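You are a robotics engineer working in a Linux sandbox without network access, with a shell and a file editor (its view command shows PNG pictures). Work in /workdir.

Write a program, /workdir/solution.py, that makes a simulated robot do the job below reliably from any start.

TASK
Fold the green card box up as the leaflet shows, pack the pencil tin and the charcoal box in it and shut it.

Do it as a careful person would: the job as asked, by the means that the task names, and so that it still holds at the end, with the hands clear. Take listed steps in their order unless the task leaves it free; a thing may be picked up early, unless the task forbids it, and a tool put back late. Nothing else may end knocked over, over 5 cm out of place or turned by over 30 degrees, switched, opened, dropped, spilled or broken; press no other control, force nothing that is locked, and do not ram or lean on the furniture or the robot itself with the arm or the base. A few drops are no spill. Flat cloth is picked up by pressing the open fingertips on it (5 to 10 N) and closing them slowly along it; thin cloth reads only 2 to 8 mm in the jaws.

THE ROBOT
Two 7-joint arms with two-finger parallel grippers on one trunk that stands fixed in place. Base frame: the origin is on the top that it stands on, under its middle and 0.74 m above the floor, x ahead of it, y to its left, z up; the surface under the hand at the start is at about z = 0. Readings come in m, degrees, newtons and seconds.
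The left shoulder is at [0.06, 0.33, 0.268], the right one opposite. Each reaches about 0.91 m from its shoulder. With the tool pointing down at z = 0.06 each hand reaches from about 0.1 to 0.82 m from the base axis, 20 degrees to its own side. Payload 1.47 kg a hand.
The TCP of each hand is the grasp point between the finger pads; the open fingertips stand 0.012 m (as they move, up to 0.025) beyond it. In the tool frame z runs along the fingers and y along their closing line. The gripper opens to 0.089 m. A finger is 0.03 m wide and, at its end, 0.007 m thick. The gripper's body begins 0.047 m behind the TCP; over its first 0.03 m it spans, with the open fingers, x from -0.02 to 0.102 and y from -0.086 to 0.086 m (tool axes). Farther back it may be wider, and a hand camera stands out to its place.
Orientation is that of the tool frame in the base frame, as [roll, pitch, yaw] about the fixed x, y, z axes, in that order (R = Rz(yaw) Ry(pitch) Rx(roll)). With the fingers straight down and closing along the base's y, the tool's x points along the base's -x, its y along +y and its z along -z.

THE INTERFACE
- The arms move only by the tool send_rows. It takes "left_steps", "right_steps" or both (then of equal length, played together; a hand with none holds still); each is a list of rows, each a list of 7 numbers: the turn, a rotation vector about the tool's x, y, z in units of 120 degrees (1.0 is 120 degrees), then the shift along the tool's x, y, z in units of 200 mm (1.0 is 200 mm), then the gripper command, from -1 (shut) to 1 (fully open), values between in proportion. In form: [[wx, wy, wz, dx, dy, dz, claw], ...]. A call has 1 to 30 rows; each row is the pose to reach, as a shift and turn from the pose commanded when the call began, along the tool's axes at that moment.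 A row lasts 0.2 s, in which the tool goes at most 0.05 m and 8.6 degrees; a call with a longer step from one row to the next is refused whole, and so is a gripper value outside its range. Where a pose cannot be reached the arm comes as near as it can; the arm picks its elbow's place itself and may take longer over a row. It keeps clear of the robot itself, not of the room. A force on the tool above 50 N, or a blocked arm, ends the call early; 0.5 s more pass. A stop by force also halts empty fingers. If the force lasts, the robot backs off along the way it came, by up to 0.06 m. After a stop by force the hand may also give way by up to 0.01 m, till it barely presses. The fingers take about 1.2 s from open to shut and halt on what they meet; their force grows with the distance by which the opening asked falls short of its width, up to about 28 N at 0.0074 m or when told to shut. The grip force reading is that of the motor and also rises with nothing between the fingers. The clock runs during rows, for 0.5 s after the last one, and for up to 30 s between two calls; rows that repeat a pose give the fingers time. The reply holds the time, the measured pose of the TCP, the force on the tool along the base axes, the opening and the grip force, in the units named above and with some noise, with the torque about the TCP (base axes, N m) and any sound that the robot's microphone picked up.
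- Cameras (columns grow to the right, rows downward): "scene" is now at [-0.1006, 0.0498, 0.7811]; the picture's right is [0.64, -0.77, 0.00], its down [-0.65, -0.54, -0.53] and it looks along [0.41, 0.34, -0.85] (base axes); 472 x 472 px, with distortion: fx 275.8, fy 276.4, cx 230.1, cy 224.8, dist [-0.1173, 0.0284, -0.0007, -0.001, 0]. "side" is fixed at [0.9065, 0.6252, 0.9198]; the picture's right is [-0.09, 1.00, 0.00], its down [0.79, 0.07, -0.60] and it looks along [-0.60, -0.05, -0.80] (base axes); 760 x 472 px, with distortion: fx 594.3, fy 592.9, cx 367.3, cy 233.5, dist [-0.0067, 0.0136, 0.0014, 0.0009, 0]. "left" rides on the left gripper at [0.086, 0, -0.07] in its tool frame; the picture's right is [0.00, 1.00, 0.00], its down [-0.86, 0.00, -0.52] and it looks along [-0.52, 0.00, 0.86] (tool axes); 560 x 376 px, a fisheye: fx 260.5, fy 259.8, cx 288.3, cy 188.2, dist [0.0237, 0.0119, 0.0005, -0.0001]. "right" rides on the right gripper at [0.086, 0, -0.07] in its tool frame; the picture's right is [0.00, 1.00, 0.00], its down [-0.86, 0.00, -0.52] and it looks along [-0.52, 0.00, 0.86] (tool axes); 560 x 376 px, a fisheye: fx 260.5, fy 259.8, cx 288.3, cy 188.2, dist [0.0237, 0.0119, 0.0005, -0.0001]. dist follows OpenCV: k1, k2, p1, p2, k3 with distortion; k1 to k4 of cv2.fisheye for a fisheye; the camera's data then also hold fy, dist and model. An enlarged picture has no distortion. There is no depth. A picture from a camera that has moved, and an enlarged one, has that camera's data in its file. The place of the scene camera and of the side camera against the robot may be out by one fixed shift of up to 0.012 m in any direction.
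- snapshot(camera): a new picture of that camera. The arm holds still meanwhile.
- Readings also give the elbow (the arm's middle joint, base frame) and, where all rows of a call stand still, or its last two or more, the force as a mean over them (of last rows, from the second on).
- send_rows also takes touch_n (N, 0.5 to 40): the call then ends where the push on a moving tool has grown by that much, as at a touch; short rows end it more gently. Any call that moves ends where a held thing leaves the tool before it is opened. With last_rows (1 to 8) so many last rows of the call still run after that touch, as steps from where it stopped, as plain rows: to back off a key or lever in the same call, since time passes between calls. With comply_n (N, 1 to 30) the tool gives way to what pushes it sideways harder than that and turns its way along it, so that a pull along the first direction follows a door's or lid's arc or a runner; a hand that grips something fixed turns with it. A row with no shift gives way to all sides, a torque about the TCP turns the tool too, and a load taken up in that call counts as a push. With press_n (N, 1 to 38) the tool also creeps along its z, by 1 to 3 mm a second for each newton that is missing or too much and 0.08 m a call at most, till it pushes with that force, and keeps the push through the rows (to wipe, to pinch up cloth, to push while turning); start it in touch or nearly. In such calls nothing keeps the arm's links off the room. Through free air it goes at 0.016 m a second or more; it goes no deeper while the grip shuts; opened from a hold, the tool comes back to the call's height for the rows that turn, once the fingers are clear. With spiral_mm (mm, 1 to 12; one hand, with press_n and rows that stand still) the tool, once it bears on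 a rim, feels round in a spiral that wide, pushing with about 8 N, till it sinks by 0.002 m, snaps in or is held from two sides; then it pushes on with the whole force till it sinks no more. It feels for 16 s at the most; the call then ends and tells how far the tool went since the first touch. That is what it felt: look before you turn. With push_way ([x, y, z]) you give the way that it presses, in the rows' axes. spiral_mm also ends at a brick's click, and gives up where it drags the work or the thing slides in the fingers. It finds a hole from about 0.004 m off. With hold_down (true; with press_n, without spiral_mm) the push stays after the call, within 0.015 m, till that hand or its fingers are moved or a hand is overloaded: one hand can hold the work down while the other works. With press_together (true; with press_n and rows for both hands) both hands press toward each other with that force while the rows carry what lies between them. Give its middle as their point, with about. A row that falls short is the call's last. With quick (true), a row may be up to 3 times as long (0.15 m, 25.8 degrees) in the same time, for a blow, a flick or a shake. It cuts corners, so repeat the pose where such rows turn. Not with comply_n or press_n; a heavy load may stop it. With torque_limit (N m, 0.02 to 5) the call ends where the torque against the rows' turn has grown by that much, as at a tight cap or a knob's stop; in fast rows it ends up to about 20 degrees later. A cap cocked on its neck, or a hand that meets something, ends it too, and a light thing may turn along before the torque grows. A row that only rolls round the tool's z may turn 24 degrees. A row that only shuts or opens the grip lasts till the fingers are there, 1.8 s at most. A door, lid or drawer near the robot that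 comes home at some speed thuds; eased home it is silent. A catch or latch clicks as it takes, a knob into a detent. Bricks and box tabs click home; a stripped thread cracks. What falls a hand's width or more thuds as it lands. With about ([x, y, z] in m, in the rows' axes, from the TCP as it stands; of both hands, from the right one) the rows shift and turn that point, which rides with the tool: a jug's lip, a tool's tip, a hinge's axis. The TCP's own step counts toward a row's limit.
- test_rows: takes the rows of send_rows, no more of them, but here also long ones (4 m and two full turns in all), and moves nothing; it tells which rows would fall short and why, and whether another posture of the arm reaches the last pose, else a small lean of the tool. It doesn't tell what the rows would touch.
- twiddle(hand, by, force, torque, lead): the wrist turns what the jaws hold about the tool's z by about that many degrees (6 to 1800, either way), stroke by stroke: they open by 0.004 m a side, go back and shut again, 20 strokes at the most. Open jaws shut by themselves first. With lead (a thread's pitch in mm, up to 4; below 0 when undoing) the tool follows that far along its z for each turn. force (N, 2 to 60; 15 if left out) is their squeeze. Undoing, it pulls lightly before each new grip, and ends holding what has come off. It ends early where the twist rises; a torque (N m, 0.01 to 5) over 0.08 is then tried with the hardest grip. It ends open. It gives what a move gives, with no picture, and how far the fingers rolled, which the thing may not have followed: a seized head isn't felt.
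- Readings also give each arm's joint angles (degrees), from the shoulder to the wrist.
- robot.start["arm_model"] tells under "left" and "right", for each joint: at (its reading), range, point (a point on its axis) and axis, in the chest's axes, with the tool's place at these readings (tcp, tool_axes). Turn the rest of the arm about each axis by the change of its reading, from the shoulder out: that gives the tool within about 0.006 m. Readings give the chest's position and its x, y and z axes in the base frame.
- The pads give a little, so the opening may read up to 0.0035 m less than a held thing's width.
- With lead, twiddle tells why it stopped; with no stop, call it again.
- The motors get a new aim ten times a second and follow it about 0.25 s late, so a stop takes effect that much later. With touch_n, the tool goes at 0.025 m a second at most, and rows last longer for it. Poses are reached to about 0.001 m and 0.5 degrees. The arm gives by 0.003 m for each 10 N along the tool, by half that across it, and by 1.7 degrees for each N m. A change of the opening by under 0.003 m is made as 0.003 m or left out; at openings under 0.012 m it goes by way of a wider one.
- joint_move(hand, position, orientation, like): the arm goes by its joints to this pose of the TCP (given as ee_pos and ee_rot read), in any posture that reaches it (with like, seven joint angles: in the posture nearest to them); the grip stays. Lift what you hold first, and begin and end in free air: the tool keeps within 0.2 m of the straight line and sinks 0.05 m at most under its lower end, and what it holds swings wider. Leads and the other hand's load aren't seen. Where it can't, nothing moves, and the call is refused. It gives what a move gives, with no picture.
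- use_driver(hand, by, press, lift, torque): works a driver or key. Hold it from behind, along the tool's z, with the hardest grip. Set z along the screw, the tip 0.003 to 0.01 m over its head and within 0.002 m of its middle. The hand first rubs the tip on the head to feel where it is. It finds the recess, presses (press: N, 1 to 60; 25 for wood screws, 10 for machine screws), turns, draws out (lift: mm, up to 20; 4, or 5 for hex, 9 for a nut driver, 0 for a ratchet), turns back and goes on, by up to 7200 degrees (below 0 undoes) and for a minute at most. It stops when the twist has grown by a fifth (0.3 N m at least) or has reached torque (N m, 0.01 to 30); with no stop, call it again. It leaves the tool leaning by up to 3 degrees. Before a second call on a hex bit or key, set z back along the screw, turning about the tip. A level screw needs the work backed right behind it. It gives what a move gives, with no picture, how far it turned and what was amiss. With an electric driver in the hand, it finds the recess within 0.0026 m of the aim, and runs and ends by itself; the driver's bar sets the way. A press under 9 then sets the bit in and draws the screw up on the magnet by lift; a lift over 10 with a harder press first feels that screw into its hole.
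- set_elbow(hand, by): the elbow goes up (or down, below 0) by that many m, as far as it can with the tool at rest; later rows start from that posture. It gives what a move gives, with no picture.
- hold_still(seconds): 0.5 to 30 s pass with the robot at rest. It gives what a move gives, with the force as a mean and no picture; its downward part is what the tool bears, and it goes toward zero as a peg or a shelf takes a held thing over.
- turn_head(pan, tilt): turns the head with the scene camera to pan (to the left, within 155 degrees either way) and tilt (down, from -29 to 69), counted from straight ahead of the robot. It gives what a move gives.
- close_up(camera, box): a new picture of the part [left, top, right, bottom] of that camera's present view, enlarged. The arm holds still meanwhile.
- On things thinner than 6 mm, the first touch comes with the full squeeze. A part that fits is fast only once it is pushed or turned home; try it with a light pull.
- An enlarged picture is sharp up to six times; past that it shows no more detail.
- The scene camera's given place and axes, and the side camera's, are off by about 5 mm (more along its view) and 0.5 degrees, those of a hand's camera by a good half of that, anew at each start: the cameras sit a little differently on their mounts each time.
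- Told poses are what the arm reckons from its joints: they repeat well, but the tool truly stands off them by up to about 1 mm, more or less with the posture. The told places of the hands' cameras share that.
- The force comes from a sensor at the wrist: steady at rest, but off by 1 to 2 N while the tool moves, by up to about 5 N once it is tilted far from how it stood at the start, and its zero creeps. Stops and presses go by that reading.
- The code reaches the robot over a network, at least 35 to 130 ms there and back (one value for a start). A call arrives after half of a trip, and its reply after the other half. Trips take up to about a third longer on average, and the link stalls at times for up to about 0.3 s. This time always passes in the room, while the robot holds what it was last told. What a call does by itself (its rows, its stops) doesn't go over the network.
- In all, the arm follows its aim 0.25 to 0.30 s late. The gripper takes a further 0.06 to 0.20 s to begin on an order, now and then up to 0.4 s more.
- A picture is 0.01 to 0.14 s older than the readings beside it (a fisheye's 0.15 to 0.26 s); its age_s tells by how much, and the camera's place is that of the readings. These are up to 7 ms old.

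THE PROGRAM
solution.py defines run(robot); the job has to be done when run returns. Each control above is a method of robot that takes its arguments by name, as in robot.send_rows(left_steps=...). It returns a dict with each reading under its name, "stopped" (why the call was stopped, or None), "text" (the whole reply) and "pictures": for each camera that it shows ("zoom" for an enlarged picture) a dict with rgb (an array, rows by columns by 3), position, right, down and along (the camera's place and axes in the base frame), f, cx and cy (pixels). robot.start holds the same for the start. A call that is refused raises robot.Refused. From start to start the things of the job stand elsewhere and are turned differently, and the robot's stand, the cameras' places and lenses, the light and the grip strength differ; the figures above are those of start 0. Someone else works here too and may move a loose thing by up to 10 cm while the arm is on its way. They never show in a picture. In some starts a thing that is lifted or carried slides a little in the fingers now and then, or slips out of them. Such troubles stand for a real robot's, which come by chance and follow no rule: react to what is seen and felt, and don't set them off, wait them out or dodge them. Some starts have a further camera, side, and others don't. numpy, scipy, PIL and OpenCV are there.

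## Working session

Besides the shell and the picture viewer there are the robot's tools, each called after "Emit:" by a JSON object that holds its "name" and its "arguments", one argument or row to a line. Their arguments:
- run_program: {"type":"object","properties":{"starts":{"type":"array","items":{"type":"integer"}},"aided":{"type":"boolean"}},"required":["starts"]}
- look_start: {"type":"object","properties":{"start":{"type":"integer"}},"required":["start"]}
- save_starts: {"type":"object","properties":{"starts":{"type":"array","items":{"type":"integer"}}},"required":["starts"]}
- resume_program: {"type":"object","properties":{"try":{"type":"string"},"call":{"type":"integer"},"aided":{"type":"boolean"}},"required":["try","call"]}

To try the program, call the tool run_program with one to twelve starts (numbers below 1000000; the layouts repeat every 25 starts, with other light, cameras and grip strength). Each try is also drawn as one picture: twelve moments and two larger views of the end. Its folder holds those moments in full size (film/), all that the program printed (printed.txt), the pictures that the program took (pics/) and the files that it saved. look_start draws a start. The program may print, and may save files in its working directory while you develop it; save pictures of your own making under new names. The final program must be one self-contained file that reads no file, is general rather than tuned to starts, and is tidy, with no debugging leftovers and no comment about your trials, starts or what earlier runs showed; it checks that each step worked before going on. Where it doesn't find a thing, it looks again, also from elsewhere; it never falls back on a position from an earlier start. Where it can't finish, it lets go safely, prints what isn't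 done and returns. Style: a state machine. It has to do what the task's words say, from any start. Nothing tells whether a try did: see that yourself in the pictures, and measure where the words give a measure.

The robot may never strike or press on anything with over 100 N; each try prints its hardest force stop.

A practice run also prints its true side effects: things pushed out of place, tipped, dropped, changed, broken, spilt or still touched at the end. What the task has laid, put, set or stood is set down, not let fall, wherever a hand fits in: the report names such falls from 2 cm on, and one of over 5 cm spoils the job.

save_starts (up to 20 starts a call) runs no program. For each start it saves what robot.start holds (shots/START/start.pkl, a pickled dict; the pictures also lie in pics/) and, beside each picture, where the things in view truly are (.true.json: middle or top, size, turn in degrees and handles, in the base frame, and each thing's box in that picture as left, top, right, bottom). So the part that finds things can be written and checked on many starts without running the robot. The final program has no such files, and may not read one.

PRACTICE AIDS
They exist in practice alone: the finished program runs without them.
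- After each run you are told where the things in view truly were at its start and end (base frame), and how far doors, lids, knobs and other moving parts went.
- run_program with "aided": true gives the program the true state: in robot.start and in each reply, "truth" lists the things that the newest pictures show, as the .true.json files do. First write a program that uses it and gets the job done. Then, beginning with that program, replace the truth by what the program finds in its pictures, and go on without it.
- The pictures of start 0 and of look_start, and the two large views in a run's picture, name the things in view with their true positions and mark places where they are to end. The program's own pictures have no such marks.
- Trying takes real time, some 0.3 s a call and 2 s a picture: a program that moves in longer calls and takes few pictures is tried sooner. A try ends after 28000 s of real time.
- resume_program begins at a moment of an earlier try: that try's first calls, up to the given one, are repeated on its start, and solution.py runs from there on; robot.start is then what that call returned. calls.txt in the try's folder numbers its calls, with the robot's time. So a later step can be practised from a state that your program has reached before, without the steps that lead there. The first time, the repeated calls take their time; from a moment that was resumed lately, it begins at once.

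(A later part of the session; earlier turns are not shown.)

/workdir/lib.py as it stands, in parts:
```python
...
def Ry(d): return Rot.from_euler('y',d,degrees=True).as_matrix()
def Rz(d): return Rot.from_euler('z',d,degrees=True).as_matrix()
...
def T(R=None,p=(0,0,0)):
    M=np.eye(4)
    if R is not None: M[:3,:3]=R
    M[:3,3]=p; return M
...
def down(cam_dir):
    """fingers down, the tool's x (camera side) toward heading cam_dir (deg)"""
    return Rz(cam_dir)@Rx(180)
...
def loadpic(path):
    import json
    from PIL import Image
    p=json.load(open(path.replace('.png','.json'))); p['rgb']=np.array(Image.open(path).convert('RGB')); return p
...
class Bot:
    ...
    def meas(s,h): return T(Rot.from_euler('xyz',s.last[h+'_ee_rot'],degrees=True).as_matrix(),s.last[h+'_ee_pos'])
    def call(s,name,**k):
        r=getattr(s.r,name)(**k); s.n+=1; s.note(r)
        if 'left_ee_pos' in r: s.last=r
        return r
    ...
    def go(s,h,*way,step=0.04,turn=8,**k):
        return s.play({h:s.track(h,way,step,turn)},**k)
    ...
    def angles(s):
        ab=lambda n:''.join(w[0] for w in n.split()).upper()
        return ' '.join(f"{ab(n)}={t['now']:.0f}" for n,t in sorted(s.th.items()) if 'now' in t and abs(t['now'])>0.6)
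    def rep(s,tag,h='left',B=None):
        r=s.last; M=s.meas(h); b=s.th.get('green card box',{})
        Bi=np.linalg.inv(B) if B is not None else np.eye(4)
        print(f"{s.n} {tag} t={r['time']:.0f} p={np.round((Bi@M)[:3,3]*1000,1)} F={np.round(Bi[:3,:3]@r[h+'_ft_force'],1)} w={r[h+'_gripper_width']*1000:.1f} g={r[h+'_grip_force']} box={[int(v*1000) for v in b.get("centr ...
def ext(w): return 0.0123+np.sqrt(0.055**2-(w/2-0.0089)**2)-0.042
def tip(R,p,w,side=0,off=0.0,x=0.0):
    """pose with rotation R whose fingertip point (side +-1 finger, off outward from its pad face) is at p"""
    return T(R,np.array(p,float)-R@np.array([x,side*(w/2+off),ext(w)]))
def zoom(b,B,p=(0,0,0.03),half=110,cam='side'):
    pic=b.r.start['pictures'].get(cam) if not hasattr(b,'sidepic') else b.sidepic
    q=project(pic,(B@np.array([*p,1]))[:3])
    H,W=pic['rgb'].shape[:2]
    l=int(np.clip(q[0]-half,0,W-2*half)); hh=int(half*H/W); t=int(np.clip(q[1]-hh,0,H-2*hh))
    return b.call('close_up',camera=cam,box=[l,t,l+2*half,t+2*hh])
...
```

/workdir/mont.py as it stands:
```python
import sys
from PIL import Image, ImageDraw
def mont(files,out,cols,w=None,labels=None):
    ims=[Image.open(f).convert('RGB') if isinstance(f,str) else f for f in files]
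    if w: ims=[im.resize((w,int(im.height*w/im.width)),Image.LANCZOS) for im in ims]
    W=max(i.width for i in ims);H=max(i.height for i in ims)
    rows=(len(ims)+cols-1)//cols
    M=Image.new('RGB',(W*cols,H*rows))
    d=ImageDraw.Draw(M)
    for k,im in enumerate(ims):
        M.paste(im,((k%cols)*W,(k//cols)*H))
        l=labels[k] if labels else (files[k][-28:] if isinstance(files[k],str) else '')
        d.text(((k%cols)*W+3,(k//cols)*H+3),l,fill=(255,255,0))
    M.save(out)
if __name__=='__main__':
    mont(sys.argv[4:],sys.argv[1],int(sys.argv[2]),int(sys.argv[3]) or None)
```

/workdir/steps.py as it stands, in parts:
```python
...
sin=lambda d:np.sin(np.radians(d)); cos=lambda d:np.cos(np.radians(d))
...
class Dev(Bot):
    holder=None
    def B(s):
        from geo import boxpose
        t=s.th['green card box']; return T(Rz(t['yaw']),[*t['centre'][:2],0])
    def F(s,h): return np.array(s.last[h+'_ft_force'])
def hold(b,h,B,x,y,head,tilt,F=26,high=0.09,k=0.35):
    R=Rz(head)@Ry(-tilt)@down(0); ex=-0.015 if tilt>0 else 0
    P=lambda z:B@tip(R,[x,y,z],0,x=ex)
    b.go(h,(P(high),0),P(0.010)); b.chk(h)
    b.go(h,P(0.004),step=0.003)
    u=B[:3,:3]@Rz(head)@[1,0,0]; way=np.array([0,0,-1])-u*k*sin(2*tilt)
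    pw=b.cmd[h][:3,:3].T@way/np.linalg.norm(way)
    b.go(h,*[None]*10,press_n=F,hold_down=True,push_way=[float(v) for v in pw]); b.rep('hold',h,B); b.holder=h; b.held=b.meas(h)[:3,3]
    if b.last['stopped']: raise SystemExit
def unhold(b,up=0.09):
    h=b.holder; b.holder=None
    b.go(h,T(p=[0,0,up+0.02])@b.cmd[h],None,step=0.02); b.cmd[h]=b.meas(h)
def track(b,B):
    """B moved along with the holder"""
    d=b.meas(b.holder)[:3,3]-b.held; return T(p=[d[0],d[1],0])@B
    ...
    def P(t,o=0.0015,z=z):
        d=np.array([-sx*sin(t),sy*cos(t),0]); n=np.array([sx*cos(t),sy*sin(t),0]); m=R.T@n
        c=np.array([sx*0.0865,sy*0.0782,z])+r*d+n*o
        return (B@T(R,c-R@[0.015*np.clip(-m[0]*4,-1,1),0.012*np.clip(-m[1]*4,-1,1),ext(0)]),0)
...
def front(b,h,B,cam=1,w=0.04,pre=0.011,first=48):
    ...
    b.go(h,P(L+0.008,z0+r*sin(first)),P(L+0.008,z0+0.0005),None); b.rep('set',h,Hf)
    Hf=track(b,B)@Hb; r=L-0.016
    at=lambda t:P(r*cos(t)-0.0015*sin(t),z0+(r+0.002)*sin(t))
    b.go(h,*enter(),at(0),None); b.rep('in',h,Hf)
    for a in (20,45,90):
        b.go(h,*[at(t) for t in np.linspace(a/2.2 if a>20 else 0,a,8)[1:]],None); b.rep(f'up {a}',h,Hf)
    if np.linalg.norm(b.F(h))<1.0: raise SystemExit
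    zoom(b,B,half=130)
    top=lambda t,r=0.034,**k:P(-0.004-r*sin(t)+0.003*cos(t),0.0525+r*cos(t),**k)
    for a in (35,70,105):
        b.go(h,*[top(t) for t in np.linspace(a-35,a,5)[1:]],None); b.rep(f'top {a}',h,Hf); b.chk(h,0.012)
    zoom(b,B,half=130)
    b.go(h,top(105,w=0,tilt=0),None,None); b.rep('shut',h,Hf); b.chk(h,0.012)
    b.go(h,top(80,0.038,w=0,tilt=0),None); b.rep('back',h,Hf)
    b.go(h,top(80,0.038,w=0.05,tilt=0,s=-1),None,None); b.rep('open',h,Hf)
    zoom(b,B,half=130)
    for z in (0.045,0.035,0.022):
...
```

Emit:
{"name": "resume_program", "arguments": {
  "try": "033_start10",
  "call": 39,
  "aided": true
}}

```text
start 10: the program ran to its end; ended at 128 s after 15 calls; force stops 0; side effects: kit box is still touched; kit box inner is still touched; picture: runs/036_start10/film.png
truly, at the start (base frame, m): green card box middle [0.368, 0.472, 0.002], turned 168.0 degrees; pencil tin middle [0.614, 0.692, 0.009], turned -17.0 degrees; green card box inside top [0.368, 0.47, 0.003], turned 168.0 degrees; charcoal box middle [0.121, 0.204, 0.009], turned -1.0 degrees; green card box lid flap middle [0.303, 0.175, 0.002], turned to 0.0 degrees (shut 90.0, open 0.0); green card box left lid wing middle [0.422, 0.244, 0.002], turned to 0.0 degrees (shut 90.0, open 0.0); green card box front wall middle [0.391, 0.575, 0.002], turned to -0.0 degrees (shut 90.0, open 0.0); green card box wall top middle [0.397, 0.603, 0.002], turned to -0.0 degrees (shut 90.0, open 0.0); green card box right front ear middle [0.282, 0.6, 0.002], turned to -0.0 degrees (shut 90.0, open 0.0); green card box right side middle [0.259, 0.495, 0.002], turned to 0.0 degrees (shut 90.0, open 0.0); green card box inner wall middle [0.402, 0.629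, 0.002], turned to 0.0 degrees (shut 90.0, open 0.0); green card box left front ear middle [0.499, 0.553, 0.002], turned to -0.0 degrees (shut 90.0, open 0.0); green card box left side middle [0.477, 0.448, 0.002], turned to 0.0 degrees (shut 90.0, open 0.0); green card box lid middle [0.324, 0.269, 0.002], turned to 0.0 degrees (shut 90.0, open 0.0); green card box back wall middle [0.345, 0.368, 0.002], turned to -0.0 degrees (shut 90.0, open 0.0); green card box leaflet middle [0.694, 0.276, 0.133], turned -121.0 degrees
truly, at the end (base frame, m): green card box middle [0.373, 0.469, 0.001], turned 167.0 degrees; pencil tin middle [0.614, 0.692, 0.009], turned -17.0 degrees; green card box inside top [0.373, 0.467, 0.003], turned 167.0 degrees; charcoal box middle [0.121, 0.204, 0.009], turned -1.0 degrees; green card box inner wall middle [0.384, 0.517, 0.059], turned to 31.3 degrees (shut 90.0, open 0.0); green card box wall top middle [0.39, 0.543, 0.053], turned to 45.5 degrees (shut 90.0, open 0.0); green card box back wall middle [0.349, 0.365, 0.002], turned to 0.3 degrees (shut 90.0, open 0.0); green card box front wall middle [0.391, 0.547, 0.026], turned to 93.6 degrees (shut 90.0, open 0.0); green card box left front ear middle [0.451, 0.522, 0.031], turned to 108.8 degrees (shut 90.0, open 0.0); green card box right front ear middle [0.326, 0.55, 0.031], turned to 109.4 degrees (shut 90.0, open 0.0); green card box right back ear middle [0.261, 0.386, 0.025], turned to -0.8 degrees (shut 90.0, open 0.0); green card box right side middle [0.285, 0.489, 0.026], turned to 79.7 degrees (shut 90.0, open 0.0); green card box left back ear middle [0.439, 0.345, 0.025], turned to -1.2 degrees (shut 90.0, open 0.0); green card box left side middle [0.462,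 0.448, 0.026], turned to 79.6 degrees (shut 90.0, open 0.0); green card box lid middle [0.327, 0.267, 0.002], turned to -0.3 degrees (shut 90.0, open 0.0); green card box right lid wing middle [0.228, 0.286, 0.002], turned to -0.0 degrees (shut 90.0, open 0.0)
truly, parts that move: green card box lid flap turns from 90 (shut) to 0 (open) degrees: 0 at the start, 0 to 0 on the way, 0 at the end; green card box left lid wing turns from 90 (shut) to 0 (open) degrees: 0 at the start, 0 to 0 on the way, 0 at the end; green card box front wall turns from 90 (shut) to 0 (open) degrees: -0 at the start, -0.1 to 93.6 on the way, 93.6 at the end; green card box wall top turns from 90 (shut) to 0 (open) degrees: -0 at the start, -0 to 45.5 on the way, 45.5 at the end; green card box right front ear turns from 90 (shut) to 0 (open) degrees: -0 at the start, -0 to 109.4 on the way, 109.4 at the end; green card box right side turns from 90 (shut) to 0 (open) degrees: 0 at the start, 0 to 79.7 on the way, 79.7 at the end; green card box inner wall turns from 90 (shut) to 0 (open) degrees: 0 at the start, 0 to 31.3 on the way, 31.3 at the end; green card box left front ear turns from 90 (shut) to 0 (open) degrees: -0 at the start, -0 to 108.8 on the way, 108.8 at the end
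5 lift z0=0.0005 t=111 p=[78.6  0.1 47.5] F=[12.2  0.6  2.4] w=41.2 g=6.1 box=[374, 469, 1],167.0,0 | FW=1 IW=11 LBE=-1 LFE=88 LS=76 RBE=-1 RFE=85 RS=80 WT=11 
6 lift t=113 p=[68.7 -0.1 62. ] F=[10.2  1.3  5.1] w=41.2 g=6.0 box=[374, 469, 1],167.0,0 | IW=20 LBE=-1 LFE=88 LS=76 RBE=-1 RFE=85 RS=80 WT=24 
7 set t=114 p=[93.7 -0.1 27.9] F=[ 0.2 -0.6  1.2] w=39.1 g=0.1 box=[374, 469, 1],167.0,0 | IW=4 LBE=-1 LFE=88 LS=76 RBE=-1 RFE=85 RS=80 WT=6 
8 in t=116 p=[80.3 -0.8 32.9] F=[15.7 -1.2  4. ] w=42.0 g=8.8 box=[373, 469, 1],167.0,0 | IW=8 LBE=-1 LFE=88 LS=76 RBE=-1 RFE=85 RS=80 WT=10 
9 up 20 t=118 p=[67.9 -0.6 60. ] F=[ 6.8 -0.9  2.5] w=40.5 g=4.3 box=[373, 469, 1],167.0,0 | FW=4 IW=19 LBE=-1 LFE=88 LS=76 RBE=-1 RFE=85 RS=80 WT=24 
10 up 45 t=120 p=[44.3 -0.5 90.3] F=[ 3.  -0.2  0.7] w=39.5 g=1.5 box=[373, 469, 1],167.0,0 | FW=25 IW=20 LBE=-1 LFE=88 LS=76 RBE=-1 RFE=85 RS=80 WT=28 
11 up 90 t=122 p=[-18.3  -0.6 116.4] F=[ 1.4 -0.3  1.5] w=39.5 g=0.9 box=[373, 469, 1],167.0,0 | FW=73 IW=16 LBE=-1 LFE=88 LS=76 RBE=-1 RFE=86 RS=79 WT=24 
13 top 35 t=124 p=[-37.2  -1.  108. ] F=[ 2.3 -0.6  1.6] w=39.1 g=0.3 box=[373, 469, 1],167.0,0 | FW=90 IW=14 LBE=-1 LFE=93 LS=76 RBE=-1 RFE=92 RS=79 WT=22 
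14 top 70 t=126 p=[-45.5  -2.2 100. ] F=[13.1  1.4 14.7] w=39.1 g=0.0 box=[373, 469, 1],167.0,0 | FW=93 IW=18 LBE=-1 LFE=102 LS=77 RBE=-1 RFE=105 RS=79 WT=32 
15 top 105 t=128 p=[-43.6  -3.2  78.9] F=[18.   1.6 13.6] w=43.1 g=5.3 box=[373, 469, 1],167.0,0 | FW=94 IW=31 LBE=-1 LFE=109 LS=80 RBE=-1 RFE=109 RS=80 WT=46 
NOT REACHED left 0.0146 1.2 None [18.0, -1.9, -48.4, 145.6, 4.8, 39.4, 133.6] [0.3795 0.4957 0.07  ] [0.3851 0.5058 0.0789] [2.5, 17.9, 13.6]
```

```bash
cd /workdir; ls runs/036_start10/pics runs/036_start10/film; python3 mont.py /tmp/a.png 2 700 runs/036_start10/pics/*zoom.png runs/036_start10/film/$(ls runs/036_start10/film | tail -1)
```

```text
runs/036_start10/film:
00_97s.png
01_97s.png
02_103s.png
03_103s.png
04_108s.png
05_108s.png
06_116s.png
07_116s.png
08_122s.png
09_122s.png
10_128s.png
11_128s.png

runs/036_start10/pics:
071_zoom.json
071_zoom.png
```

View /tmp/a.png

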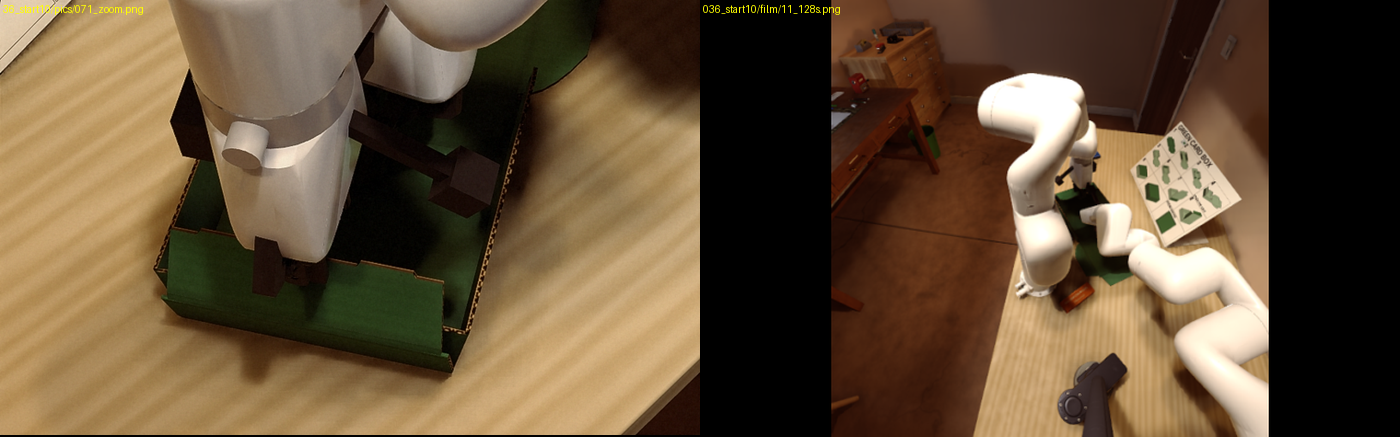

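```bash
cd /workdir; grep -h -E "S=1[3-9][0-9]" runs/0[23]*/printed.txt | cut -c1-200 | sed 's/box=[^|]*//' | head -30
```

```text
11 push 140 t=83 p=[-53.2  -0.   51. ] F=[1.7 0.4 3.7] w=60.4 g=1.9 | LS=134 
13 push 160 t=89 p=[-55.6   0.2  46. ] F=[ 4.5  0.3 11. ] w=61.6 g=4.9 | LBE=-11 LFE=-11 LS=141 
15 push 178 t=96 p=[-52.9   0.2  37.9] F=[10.  -0.6 14.8] w=63.6 g=7.6 | LBE=-32 LFE=-32 LS=148 
17 push 178 t=102 p=[-54.9   0.2  35.6] F=[ 7.4  0.1 12.5] w=63.3 g=6.4 | LBE=-54 LFE=-54 LS=154 
18 waited t=118 p=[-57.7   0.3  33.9] F=[ 5.5  0.5 10.9] w=62.3 g=5.2 | LBE=-73 LFE=-73 LS=159 
12 over 140 t=32 p=[-57.1   0.7  51.5] F=[ 1.6 -0.1  4.6] w=60.8 g=1.4 | LS=132 
13 dwelt t=37 p=[-57.5   0.7  51.1] F=[1.5 0.3 4.3] w=60.4 g=1.3 | LS=133 
16 dwelt t=52 p=[-58.3   0.6  50.4] F=[ 2.2 -0.9  4.2] w=60.8 g=1.3 | LBE=-1 LFE=-1 LS=135 
19 dwelt t=86 p=[-58.2   0.4  50.4] F=[2.7 0.1 2.6] w=60.8 g=1.9 | LBE=-1 LFE=-1 LS=134 
22 dwelt t=120 p=[-58.7   0.4  50.2] F=[ 2.5 -0.3  2.9] w=60.8 g=2.0 | LBE=-1 LFE=-1 LS=135 
10 over 140 t=31 p=[-57.1   0.7  52.1] F=[ 2.6 -0.4  4.6] w=60.8 g=1.8 | LBE=-1 LFE=-1 LS=135 
11 dwelt t=39 p=[-57.4   0.6  51.9] F=[ 2.4 -0.2  4.2] w=60.8 g=2.3 | LBE=-2 LFE=-2 LS=135 
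20 over 140 t=58 p=[-58.    0.1  51.5] F=[3.  0.6 5.9] w=61.2 g=2.6 | LBE=-1 LFE=-1 LS=80 RBE=-3 RFE=-3 RS=136 
21 dwelt t=66 p=[-58.2  -0.1  51.3] F=[2.8 0.5 5.2] w=60.8 g=2.5 | LBE=-1 LFE=-1 LS=80 RBE=-5 RFE=-5 RS=137 
```

```bash
cd /workdir; cut -c1-220 runs/033_start10/printed.txt | sed 's/box=[^|]*//' | tail -22; cat runs/033_start10/solution.py
```

```text
3 hold t=16 p=[ 1.  53.3 31.1] F=[ 1.   2.5 27.5] w=0.0 g=21.7 |  
7 lift z0=0.0005 t=23 p=[10.8  0.6 45.2] F=[9.9 1.1 0.3] w=61.9 g=5.5 | LS=27 
8 set t=24 p=[29.3 -0.6 24.4] F=[ 0.  -0.1  0.3] w=60.0 g=0.1 | LS=8 
9 up 45 t=27 p=[ 1.8  0.1 54.4] F=[ 6.9 -0.5  1.4] w=61.6 g=3.1 | LS=49 
10 over 140 t=31 p=[-57.1   0.7  52.1] F=[ 2.6 -0.4  4.6] w=60.8 g=1.8 | LBE=-1 LFE=-1 LS=135 
11 dwelt t=39 p=[-57.4   0.6  51.9] F=[ 2.4 -0.2  4.2] w=60.8 g=2.3 | LBE=-2 LFE=-2 LS=135 
12 free t=42 p=[ -3.4  -0.9 103. ] F=[ 0.1 -0.2  0. ] w=60.0 g=0.0 | LBE=-1 LFE=-1 LS=80 
[0.3664 0.4729]
17 lift z0=0.0007 t=50 p=[ 8.8 -0.4 41.3] F=[12.2 -4.   0.3] w=62.3 g=6.8 | LBE=-1 LFE=-1 LS=80 RS=22 
18 set t=51 p=[29.1 -0.5 24.3] F=[0.1 0.1 0.3] w=60.0 g=0.1 | LBE=-1 LFE=-1 LS=80 RS=5 
19 up 45 t=54 p=[ 2.1 -0.3 52.5] F=[12.7 -0.9  6. ] w=62.9 g=7.9 | LBE=-1 LFE=-1 LS=80 RS=44 
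20 over 140 t=58 p=[-58.    0.1  51.5] F=[3.  0.6 5.9] w=61.2 g=2.6 | LBE=-1 LFE=-1 LS=80 RBE=-3 RFE=-3 RS=136 
21 dwelt t=66 p=[-58.2  -0.1  51.3] F=[2.8 0.5 5.2] w=60.8 g=2.5 | LBE=-1 LFE=-1 LS=80 RBE=-5 RFE=-5 RS=137 
22 free t=68 p=[ -3.3   0.1 102.6] F=[-0.1 -0.   0.3] w=60.0 g=0.1 | LBE=-1 LFE=-1 LS=80 RBE=-1 RFE=-1 RS=81 
[0.3741 0.4696]
26 ear 90 t=75 p=[ 44.8 -92.3  34.8] F=[ 0.6 -0.9  0.6] w=0.0 g=20.6 | LBE=-1 LFE=-1 LS=80 RBE=-1 RFE=92 RS=88 
28 ear 150 t=83 p=[ 48.9 -54.9  34.2] F=[-0.5 -0.3  0.5] w=0.0 g=20.4 | LBE=-1 LFE=-1 LS=80 RBE=-1 RFE=146 RS=80 
29 free t=84 p=[ 56.1 -99.   99.4] F=[-0.   0.2  0.3] w=0.0 g=20.5 | LBE=-1 LFE=-1 LS=80 RBE=-1 RFE=85 RS=80 
32 ear 90 t=90 p=[-44.4 -91.7  34.3] F=[ 0.3 -0.3  0.9] w=0.0 g=20.0 | LBE=-1 LFE=90 LS=88 RBE=-1 RFE=85 RS=80 
34 ear 160 t=97 p=[-55.5 -51.5  33.7] F=[ 1.1 -0.3  0.2] w=0.0 g=20.1 | LBE=-1 LFE=151 LS=76 RBE=-1 RFE=85 RS=80 
35 free t=99 p=[-56.  -98.9  99.3] F=[ 0.2 -0.4  0. ] w=0.0 g=20.5 | LBE=-1 LFE=88 LS=76 RBE=-1 RFE=85 RS=80 
import sys; sys.path.insert(0,'/workdir')
from steps import *
def run(robot):
    b=Dev(robot); h='left'; b.sidepic=loadpic('/workdir/shots/10/pics/000_side.png')
    B=b.B()
    hold(b,'right',B,0,0.05,-100,35)
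    B=b.B()
    fold(b,h,B,T(Rz(180),[-0.0865,-0.025,0]),0.0495,140,1); print(track(b,B)[:2,3])
    fold(b,h,B,T(Rz(0),[0.0865,-0.025,0]),0.0495,140,-1); print(track(b,B)[:2,3])
    zoom(b,B,half=160)
    ear(b,h,B,1,-1,150,down(180)); ear(b,h,B,-1,-1,160,down(180))
    zoom(b,B,half=160)
```

```bash
cd /workdir; python3 - <<'E'
s=open('lib.py').read()
s=s.replace('''box={[int(v*1000) for v in b.get("centre",[])]},{b.get("yaw")},{b.get("tilt")} |''','''O={np.round(Bi[:3,:3]@r[('left' if h=='right' else 'right')+'_ft_force']).astype(int)} box={[int(v*1000) for v in b.get("centre",[])]},{b.get("yaw")},{b.get("tilt")} |''')
s=s.replace("r['stopped'] or '')","r['stopped'] or '',r.get('sound') or r.get('sounds') or '')")
s=s.replace("abs(t['now'])>0.6","abs(t['now'])>1.6")
open('lib.py','w').write(s)
E
cat > solution.py <<'E'
import sys; sys.path.insert(0,'/workdir')
from steps import *
def run(robot):
    b=Dev(robot); h='left'; b.sidepic=loadpic('/workdir/shots/10/pics/000_side.png')
    b.holder='right'; unhold(b); B=b.B(); print(list(b.last.keys()))
    hold(b,'right',B,0,0.058,-100,47)
    front(b,h,B)
E
```

```text
(no output)
```

Emit:
{"name": "resume_program", "arguments": {
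  "try": "033_start10",
  "call": 39,
  "aided": true
}}

```text
start 10: the program ran to its end; ended at 154 s after 34 calls; force stops 0; side effects: kit box is still touched; picture: runs/037_start10/film.png
truly, at the start (base frame, m): green card box middle [0.368, 0.472, 0.002], turned 168.0 degrees; pencil tin middle [0.614, 0.692, 0.009], turned -17.0 degrees; green card box inside top [0.368, 0.47, 0.003], turned 168.0 degrees; charcoal box middle [0.121, 0.204, 0.009], turned -1.0 degrees; green card box lid flap middle [0.303, 0.175, 0.002], turned to 0.0 degrees (shut 90.0, open 0.0); green card box left lid wing middle [0.422, 0.244, 0.002], turned to 0.0 degrees (shut 90.0, open 0.0); green card box front wall middle [0.391, 0.575, 0.002], turned to -0.0 degrees (shut 90.0, open 0.0); green card box wall top middle [0.397, 0.603, 0.002], turned to -0.0 degrees (shut 90.0, open 0.0); green card box right front ear middle [0.282, 0.6, 0.002], turned to -0.0 degrees (shut 90.0, open 0.0); green card box right side middle [0.259, 0.495, 0.002], turned to 0.0 degrees (shut 90.0, open 0.0); green card box inner wall middle [0.402, 0.629, 0.002], turned to 0.0 degrees (shut 90.0, open 0.0); green card box left front ear middle [0.499, 0.553, 0.002], turned to -0.0 degrees (shut 90.0, open 0.0); green card box left side middle [0.477, 0.448, 0.002], turned to 0.0 degrees (shut 90.0, open 0.0); green card box lid middle [0.324, 0.269, 0.002], turned to 0.0 degrees (shut 90.0, open 0.0); green card box back wall middle [0.345, 0.368, 0.002], turned to -0.0 degrees (shut 90.0, open 0.0); green card box leaflet middle [0.694, 0.276, 0.133], turned -121.0 degrees
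truly, at the end (base frame, m): green card box middle [0.368, 0.463, 0.001], turned 167.0 degrees; pencil tin middle [0.614, 0.692, 0.009], turned -17.0 degrees; green card box inside top [0.368, 0.462, 0.003], turned 167.0 degrees; charcoal box middle [0.121, 0.204, 0.009], turned -1.0 degrees; green card box back wall middle [0.345, 0.36, 0.002], turned to 0.3 degrees (shut 90.0, open 0.0); green card box inner wall middle [0.392, 0.568, 0.069], turned to 27.9 degrees (shut 90.0, open 0.0); green card box wall top middle [0.393, 0.574, 0.043], turned to 27.8 degrees (shut 90.0, open 0.0); green card box right back ear middle [0.256, 0.38, 0.026], turned to -0.8 degrees (shut 90.0, open 0.0); green card box left back ear middle [0.434, 0.34, 0.025], turned to -1.2 degrees (shut 90.0, open 0.0); green card box front wall middle [0.39, 0.558, 0.021], turned to 50.5 degrees (shut 90.0, open 0.0); green card box right side middle [0.28, 0.483, 0.026], turned to 80.8 degrees (shut 90.0, open 0.0); green card box left front ear middle [0.447, 0.529, 0.031], turned to 84.4 degrees (shut 90.0, open 0.0); green card box right front ear middle [0.326, 0.556, 0.03], turned to 85.0 degrees (shut 90.0, open 0.0); green card box left side middle [0.457, 0.443, 0.026], turned to 79.9 degrees (shut 90.0, open 0.0); green card box lid middle [0.323, 0.261, 0.002], turned to -0.3 degrees (shut 90.0, open 0.0); green card box right lid wing middle [0.223, 0.28, 0.002], turned to -0.0 degrees (shut 90.0, open 0.0)
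truly, parts that move: green card box lid flap turns from 90 (shut) to 0 (open) degrees: 0 at the start, 0 to 0 on the way, 0 at the end; green card box left lid wing turns from 90 (shut) to 0 (open) degrees: 0 at the start, 0 to 0 on the way, 0 at the end; green card box front wall turns from 90 (shut) to 0 (open) degrees: -0 at the start, -0.1 to 92.9 on the way, 50.5 at the end; green card box wall top turns from 90 (shut) to 0 (open) degrees: -0 at the start, -0 to 51 on the way, 27.8 at the end; green card box right front ear turns from 90 (shut) to 0 (open) degrees: -0 at the start, -0 to 105 on the way, 85 at the end; green card box right side turns from 90 (shut) to 0 (open) degrees: 0 at the start, 0 to 81.1 on the way, 80.8 at the end; green card box inner wall turns from 90 (shut) to 0 (open) degrees: 0 at the start, 0 to 53.3 on the way, 27.9 at the end; green card box left front ear turns from 90 (shut) to 0 (open) degrees: -0 at the start, -0 to 105.1 on the way, 84.4 at the end
RFE=85 RS=80 WT=38  
15 up 90 t=131 p=[-18.3  -0.9 115.5] F=[ 1.5 -0.5  2.2] w=40.1 g=1.1 O=[-7  1 30] box=[368, 463, 1],167.0,0 | FW=70 IW=12 LFE=88 LS=76 RFE=85 RS=80 WT=33  
17 top 35 t=133 p=[-38.4  -0.3 106.5] F=[ 1.1 -0.2  2.6] w=40.1 g=0.4 O=[-6  1 30] box=[368, 463, 1],167.0,0 | FW=88 IW=10 LFE=92 LS=76 RFE=90 RS=79 WT=31  
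18 top 70 t=135 p=[-51.4  -0.7  92. ] F=[ 1.7 -0.1  6.3] w=40.1 g=0.8 O=[-6  1 30] box=[368, 463, 1],167.0,0 | FW=93 IW=16 LFE=105 LS=79 RFE=105 RS=79 WT=48  
19 top 105 t=137 p=[-53.4  -1.   72.2] F=[ 3.1 -0.8  5.3] w=42.0 g=2.2 O=[-6  1 30] box=[368, 463, 1],167.0,0 | FW=93 IW=47 LFE=105 LS=80 RFE=104 RS=80 WT=37  
21 shut t=139 p=[-39.1  -0.7  68.2] F=[-0.9 -0.5  3.6] w=23.9 g=21.8 O=[-6  1 30] box=[368, 463, 1],167.0,0 | FW=83 IW=51 LFE=92 LS=81 RFE=91 RS=81 WT=45  
22 back t=140 p=[-40.9  -0.2  83.5] F=[ 0.7 -0.3  1.3] w=23.6 g=21.1 O=[-6  1 30] box=[368, 463, 1],167.0,0 | FW=87 IW=38 LFE=91 LS=80 RFE=90 RS=81 WT=37  
23 open t=141 p=[-16.1  -0.7  82.2] F=[-0.1 -0.2  3.1] w=51.7 g=0.6 O=[-6  1 29] box=[368, 463, 1],167.0,0 | FW=65 IW=41 LFE=88 LS=80 RFE=85 RS=81 WT=39  
25 down 0.045 t=143 p=[-20.   -0.8  69.2] F=[0.3 0.2 3.6] w=47.1 g=0.7 O=[-6  1 29] box=[368, 463, 1],167.0,0 | FW=72 IW=46 LFE=88 LS=80 RFE=86 RS=81 WT=46  
26 down 0.035 t=145 p=[-20.   -0.8  59.2] F=[ 0.5 -0.4  3.9] w=48.1 g=0.6 O=[-6  1 29] box=[368, 463, 1],167.0,0 | FW=75 IW=46 LFE=88 LS=80 RFE=86 RS=81 WT=47  
27 down 0.022 t=147 p=[-20.   -1.3  48. ] F=[-0.9 -0.   7.6] w=50.0 g=5.2 O=[-5  1 29] box=[368, 463, 1],167.0,0 | FW=75 IW=53 LFE=88 LS=80 RFE=86 RS=81 WT=45  
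29 pinch 0.032 t=148 p=[-13.6  -1.4  47.3] F=[-0.7 -1.4  4. ] w=36.9 g=5.8 O=[-5  1 29] box=[368, 463, 1],167.0,0 | FW=62 IW=52 LFE=84 LS=80 RFE=85 RS=81 WT=49  

30 pinch 0.02 t=150 p=[-7.8 -1.1 48.4] F=[ 0.6 -0.1  3.8] w=32.5 g=14.2 O=[-5  1 29] box=[368, 463, 1],167.0,0 | FW=54 IW=52 LFE=84 LS=80 RFE=85 RS=81 WT=50  

31 pinch 0.012 t=151 p=[-3.8 -1.  48.3] F=[ 0.1 -0.7  4.7] w=32.5 g=13.8 O=[-5  1 29] box=[368, 463, 1],167.0,0 | FW=50 IW=52 LFE=84 LS=80 RFE=85 RS=81 WT=51  

32 pinch 0.0 t=152 p=[-2.2 -1.  48.3] F=[ 0.4 -1.   4.8] w=32.5 g=13.7 O=[-5  1 29] box=[368, 463, 1],167.0,0 | FW=49 IW=52 LFE=84 LS=80 RFE=85 RS=81 WT=51  

33 free t=154 p=[ -5.2  -0.  124.4] F=[-0.   0.1  0.3] w=31.2 g=0.4 O=[-5  1 29] box=[368, 463, 1],167.0,0 | FW=50 IW=28 LFE=84 LS=80 RFE=85 RS=81 WT=28 stopped in row 6 (left hand): the held thing left the tool; the commanded pose is now the measured one
```

```bash
cd /workdir
python3 - <<'E'
s=open('steps.py').read()
s=s[:s.index("    top=lambda t,r=0.034,**k")]
s+='''    top=lambda t,r=0.034,**k:P(-0.004-r*sin(t)+0.003*cos(t),0.0545+r*cos(t),**k)
    b.go(h,*[top(t) for t in np.linspace(0,88,12)[1:]],None); b.rep(f'top',h,Hf); b.chk(h,0.012)
    b.call('hold_still',seconds=8.0); b.rep('dwelt',h,Hf)
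    b.go(h,*[top(t) for t in (60,30,0)],P(0.04,0.105),P(0.09,0.105),None); b.rep('free',h,Hf)
def pinch(b,h,B,cam=1):
    Hb=T(Rz(-90),[0,-0.0815,0]); Hf=track(b,B)@Hb
    R0=down(90*cam); sB=1 if (R0@[0,1,0])[0]>0 else -1
    A=lambda u,z,tilt,w:(Hf@tip(Ry(tilt)@R0,[u,0,z],w,-sB),w)
    def AB(u,z,uB=0.002,zB=0.025): return A(u,z,np.degrees(np.arctan2(z-zB,uB-u)),np.hypot(z-zB,uB-u))
    b.go(h,A(0.055,0.085,38,0.054),None); b.chk(h); b.rep('ready',h,Hf)
    for u,z in ((0.02,0.082),(-0.005,0.08),(-0.025,0.072),(-0.038,0.06)):
        b.go(h,A(u,z,38,0.054),None,step=0.008); b.rep('A',h,Hf)
    zoom(b,B,half=130)
    for be in (10,25,40,55):
        r=0.036; b.go(h,AB(-0.006-r*cos(be),0.0545-r*sin(be)),None,None,step=0.004,turn=4); b.rep(f'be {be}',h,Hf); b.chk(h,0.012)
    zoom(b,B,half=130)
    for w in (0.02,0.012,0.0):
        b.go(h,A(0.002-w if w else -0.003,0.025,0,w),None,None,None); b.rep(f'pinch {w}',h,Hf)
    b.go(h,A(-0.018,0.025,0,0.03),None); b.go(h,A(-0.018,0.1,0,0.03),None); b.rep('free',h,Hf); zoom(b,B,half=130)
'''
s=s.replace('''    b.go(h,T(p=[0,0,up+0.02])@b.cmd[h],None,step=0.02); b.cmd[h]=b.meas(h)''','''    back=T(p=-b.way*0.018)@b.cmd[h]
    b.go(h,back,T(p=[0,0,up])@back,None,step=0.02); b.cmd[h]=b.meas(h)''')
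s=s.replace("    pw=b.cmd[h]","    b.way=way/np.linalg.norm(way); pw=b.cmd[h]")
s=s.replace("    holder=None\n","    holder=None; way=np.array([0.05,0.3,-0.95])\n")
open('steps.py','w').write(s)
E
cat > solution.py <<'E'
import sys; sys.path.insert(0,'/workdir')
from steps import *
def run(robot):
    b=Dev(robot); h='left'; b.sidepic=loadpic('/workdir/shots/10/pics/000_side.png')
    b.holder='right'; b.rep('start'); unhold(b); B=b.B(); b.rep('unheld')
    hold(b,'right',B,0,0.058,-100,47); B=b.B()
    front(b,h,B); pinch(b,h,B)
E
head -3 runs/037_start10/printed.txt | cut -c1-500
```

```text
['stopped', 'text', 'time', 'left_ee_pos', 'left_ee_rot', 'left_ft_force', 'left_torque', 'left_gripper_width', 'left_grip_force', 'left_joint angles', 'left_elbow', 'right_ee_pos', 'right_ee_rot', 'right_ft_force', 'right_torque', 'right_gripper_width', 'right_grip_force', 'right_joint angles', 'right_elbow', "right joints allow a turn about the tool's z of", 'chest position', 'chest axes', 'head pan, tilt', 'truth', 'pictures']
4 hold t=106 p=[ 2.2 67.4 29.7] F=[ 0.5 -0.4 26.9] w=0.0 g=21.8 O=[0 0 0] box=[369, 465, 1],167.0,0 | LFE=88 LS=76 RFE=85 RS=80  
9 lift z0=0.0006 t=118 p=[78.1  0.1 47.3] F=[11.8  0.7  2.6] w=41.2 g=6.8 O=[-3  1 28] box=[368, 464, 1],167.0,0 | IW=11 LFE=88 LS=76 RFE=85 RS=80 WT=11  
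```

Emit:
{"name": "resume_program", "arguments": {
  "try": "033_start10",
  "call": 39,
  "aided": true
}}

```text
start 10: the program ran to its end; ended at 169 s after 36 calls; force stops 0; side effects: kit box is still touched; picture: runs/038_start10/film.png
truly, at the start (base frame, m): green card box middle [0.368, 0.472, 0.002], turned 168.0 degrees; pencil tin middle [0.614, 0.692, 0.009], turned -17.0 degrees; green card box inside top [0.368, 0.47, 0.003], turned 168.0 degrees; charcoal box middle [0.121, 0.204, 0.009], turned -1.0 degrees; green card box lid flap middle [0.303, 0.175, 0.002], turned to 0.0 degrees (shut 90.0, open 0.0); green card box left lid wing middle [0.422, 0.244, 0.002], turned to 0.0 degrees (shut 90.0, open 0.0); green card box front wall middle [0.391, 0.575, 0.002], turned to -0.0 degrees (shut 90.0, open 0.0); green card box wall top middle [0.397, 0.603, 0.002], turned to -0.0 degrees (shut 90.0, open 0.0); green card box right front ear middle [0.282, 0.6, 0.002], turned to -0.0 degrees (shut 90.0, open 0.0); green card box right side middle [0.259, 0.495, 0.002], turned to 0.0 degrees (shut 90.0, open 0.0); green card box inner wall middle [0.402, 0.629, 0.002], turned to 0.0 degrees (shut 90.0, open 0.0); green card box left front ear middle [0.499, 0.553, 0.002], turned to -0.0 degrees (shut 90.0, open 0.0); green card box left side middle [0.477, 0.448, 0.002], turned to 0.0 degrees (shut 90.0, open 0.0); green card box lid middle [0.324, 0.269, 0.002], turned to 0.0 degrees (shut 90.0, open 0.0); green card box back wall middle [0.345, 0.368, 0.002], turned to -0.0 degrees (shut 90.0, open 0.0); green card box leaflet middle [0.694, 0.276, 0.133], turned -121.0 degrees
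truly, at the end (base frame, m): green card box middle [0.367, 0.46, 0.001], turned 167.0 degrees; pencil tin middle [0.614, 0.692, 0.009], turned -17.0 degrees; green card box inside top [0.367, 0.458, 0.003], turned 167.0 degrees; charcoal box middle [0.121, 0.204, 0.009], turned -1.0 degrees; green card box back wall middle [0.344, 0.356, 0.002], turned to 0.5 degrees (shut 90.0, open 0.0); green card box inner wall middle [0.388, 0.551, 0.06], turned to 71.7 degrees (shut 90.0, open 0.0); green card box wall top middle [0.392, 0.569, 0.044], turned to 22.0 degrees (shut 90.0, open 0.0); green card box right back ear middle [0.255, 0.377, 0.026], turned to -0.8 degrees (shut 90.0, open 0.0); green card box left back ear middle [0.433, 0.336, 0.025], turned to -1.2 degrees (shut 90.0, open 0.0); green card box front wall middle [0.388, 0.554, 0.021], turned to 52.4 degrees (shut 90.0, open 0.0); green card box right side middle [0.279, 0.48, 0.026], turned to 81.0 degrees (shut 90.0, open 0.0); green card box left front ear middle [0.445, 0.523, 0.031], turned to 88.1 degrees (shut 90.0, open 0.0); green card box right front ear middle [0.325, 0.552, 0.03], turned to 85.0 degrees (shut 90.0, open 0.0); green card box left side middle [0.456, 0.44, 0.026], turned to 79.9 degrees (shut 90.0, open 0.0); green card box lid middle [0.321, 0.258, 0.002], turned to -0.6 degrees (shut 90.0, open 0.0); green card box right lid wing middle [0.222, 0.277, 0.002], turned to -0.0 degrees (shut 90.0, open 0.0)
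truly, parts that move: green card box lid flap turns from 90 (shut) to 0 (open) degrees: 0 at the start, 0 to 0 on the way, 0 at the end; green card box left lid wing turns from 90 (shut) to 0 (open) degrees: 0 at the start, 0 to 0 on the way, 0 at the end; green card box front wall turns from 90 (shut) to 0 (open) degrees: -0 at the start, -0.1 to 91.3 on the way, 52.4 at the end; green card box wall top turns from 90 (shut) to 0 (open) degrees: -0 at the start, -0 to 49.3 on the way, 22 at the end; green card box right front ear turns from 90 (shut) to 0 (open) degrees: -0 at the start, -0 to 94.5 on the way, 85 at the end; green card box right side turns from 90 (shut) to 0 (open) degrees: 0 at the start, 0 to 87.2 on the way, 81 at the end; green card box inner wall turns from 90 (shut) to 0 (open) degrees: 0 at the start, 0 to 124.1 on the way, 71.7 at the end; green card box left front ear turns from 90 (shut) to 0 (open) degrees: -0 at the start, -0 to 94.9 on the way, 88.1 at the end
FW=75 IW=24 LFE=88 LS=76 RFE=86 RS=79 WT=15  
17 top t=134 p=[-52.5  -1.4  85.5] F=[4.6 1.5 7.4] w=41.2 g=2.7 O=[-6  1 29] box=[367, 459, 1],167.0,0 | FW=91 IW=76 LFE=92 LS=78 RFE=93 RS=79 WT=11  
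18 dwelt t=143 p=[-55.1  -1.2  83.1] F=[ 1.6 -0.6  3.6] w=40.5 g=1.5 O=[-5  1 28] box=[367, 459, 1],167.0,0 | FW=91 IW=76 LFE=93 LS=79 RFE=93 RS=79 WT=16  
19 free t=145 p=[ 72.5   0.1 131.7] F=[-0.1 -0.   0.3] w=40.1 g=0.1 O=[-5  1 28] box=[367, 459, 1],167.0,0 | FW=52 IW=43 LFE=88 LS=79 RFE=85 RS=79 WT=7  
20 ready t=147 p=[89.3 -0.1 85.1] F=[-0.1 -0.3 -0.1] w=54.0 g=0.0 O=[-5  1 28] box=[367, 459, 1],167.0,0 | FW=52 IW=43 LFE=88 LS=79 RFE=85 RS=79 WT=7  
21 A t=149 p=[54.8  0.3 82.9] F=[0.1 0.4 0.1] w=54.0 g=0.0 O=[-5  1 28] box=[367, 459, 1],167.0,0 | FW=59 IW=45 LFE=88 LS=79 RFE=85 RS=79 WT=7  
22 A t=150 p=[29.4 -0.5 81. ] F=[0.8 0.3 0.6] w=54.0 g=0.1 O=[-5  1 28] box=[367, 459, 1],167.0,0 | FW=74 IW=50 LFE=88 LS=79 RFE=86 RS=79 WT=9  
23 A t=152 p=[ 9.4 -0.4 73.1] F=[ 1.2 -0.1  0.6] w=54.0 g=0.0 O=[-5  1 28] box=[367, 459, 1],167.0,0 | FW=87 IW=56 LFE=89 LS=79 RFE=89 RS=79 WT=11  
24 A t=153 p=[-2.7 -0.6 61.2] F=[ 1.6 -0.1  2.1] w=54.3 g=1.0 O=[-5  1 28] box=[367, 459, 1],167.0,0 | FW=91 IW=69 LFE=95 LS=79 RFE=94 RS=79 WT=15  
26 be 10 t=155 p=[-7.  -0.4 61.3] F=[2.1 1.3 9.9] w=50.0 g=2.5 O=[-4  1 28] box=[367, 459, 1],167.0,0 | FW=91 IW=82 LFE=95 LS=79 RFE=94 RS=79 WT=14  
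27 be 25 t=156 p=[-11.1  -1.   56.3] F=[1.1 0.7 4.1] w=44.1 g=0.5 O=[-5  1 28] box=[367, 459, 1],167.0,0 | FW=91 IW=97 LFE=92 LS=82 RFE=92 RS=82 WT=16  
28 be 40 t=158 p=[-12.1  -1.1  55. ] F=[-1.6 -0.2  7.4] w=37.6 g=5.4 O=[-4  1 28] box=[367, 459, 1],167.0,0 | FW=89 IW=107 LFE=90 LS=83 RFE=90 RS=83 WT=17  
29 be 55 t=161 p=[-13.2  -1.3  52.3] F=[-3.   1.9  9. ] w=31.9 g=12.4 O=[-4  1 28] box=[367, 459, 1],167.0,0 | FW=89 IW=114 LFE=90 LS=84 RFE=90 RS=84 WT=23  
31 pinch 0.02 t=163 p=[-9.5 -1.2 52. ] F=[-2.3  0.7  6.8] w=23.9 g=12.0 O=[-4  1 28] box=[367, 459, 1],167.0,0 | FW=90 IW=119 LFE=90 LS=86 RFE=90 RS=86 WT=29  
32 pinch 0.012 t=165 p=[-5.7 -1.4 50.8] F=[-3.4 -0.6  3.5] w=16.3 g=12.7 O=[-4  1 28] box=[367, 460, 1],167.0,0 | FW=90 IW=124 LFE=90 LS=87 RFE=90 RS=87 WT=38  
33 pinch 0.0 t=166 p=[-3.3 -1.2 50.4] F=[-0.4 -2.1  1.9] w=11.2 g=24.3 O=[-4  1 28] box=[367, 460, 1],167.0,0 | FW=91 IW=124 LFE=90 LS=87 RFE=90 RS=87 WT=49  
35 free t=169 p=[ -3.5  -0.4 125.1] F=[-0.1  0.1  0.3] w=30.4 g=0.1 O=[-4  1 28] box=[367, 460, 1],167.0,0 | FW=52 IW=72 LFE=88 LS=80 RFE=85 RS=81 WT=22
```

```bash
cd /workdir; for r in 037 038; do sed 's/O=[^|]*//; s/LFE.*RS=[0-9]*//' runs/${r}_start10/printed.txt | grep -E "lift|set|in t|up " | cut -c1-140; done; python3 mont.py /tmp/a.png 2 600 $(ls runs/038_start10/pics/*zoom.png | tail -3)
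```

```text
9 lift z0=0.0006 t=118 p=[78.1  0.1 47.3] F=[11.8  0.7  2.6] w=41.2 g=6.8 | IW=11  WT=11  
10 lift t=120 p=[68.   0.2 61.8] F=[10.8  1.4  5.5] w=41.2 g=5.8 | IW=16  WT=28  
11 set t=122 p=[93.  -0.6 27.3] F=[ 0.3 -0.3  1.3] w=38.8 g=0.1 |  WT=6  
12 in t=124 p=[79.8 -0.2 31.5] F=[16.3 -1.1  3.8] w=43.1 g=8.9 | IW=3  WT=11  
13 up 20 t=126 p=[67.3 -0.  59.1] F=[7.4 0.2 2.9] w=41.2 g=4.6 | FW=2 IW=15  WT=29  
14 up 45 t=129 p=[43.5 -0.4 89.2] F=[ 3.1 -0.1  0.8] w=40.5 g=2.1 | FW=21 IW=16  WT=38  
15 up 90 t=131 p=[-18.3  -0.9 115.5] F=[ 1.5 -0.5  2.2] w=40.1 g=1.1 | FW=70 IW=12  WT=33  
9 lift z0=0.0005 t=119 p=[78.7  0.  47.9] F=[13.1  0.2  3.1] w=41.2 g=6.2 | IW=12  WT=12  
10 lift t=121 p=[67.7 -0.3 62.6] F=[10.8  1.5  6.6] w=40.9 g=5.8 | IW=30  WT=18  
11 set t=122 p=[92.6 -0.2 27.7] F=[-0.5  0.9  1.3] w=38.8 g=0.7 | IW=9  WT=2  
12 in t=125 p=[80.1 -0.4 32.8] F=[15.5  1.2  4.6] w=43.1 g=8.5 | IW=14  WT=5  
13 up 20 t=127 p=[67.  -0.3 59.6] F=[5.8 0.2 2.3] w=41.2 g=4.0 | FW=4 IW=29  WT=17  
14 up 45 t=129 p=[43.3 -0.5 90. ] F=[ 3.1 -0.1  0.9] w=40.9 g=1.6 | FW=26 IW=30  WT=19  
15 up 90 t=131 p=[-19.5  -0.9 115.6] F=[1.6 0.1 2.2] w=40.5 g=1.0 | FW=75 IW=24  WT=15  
```

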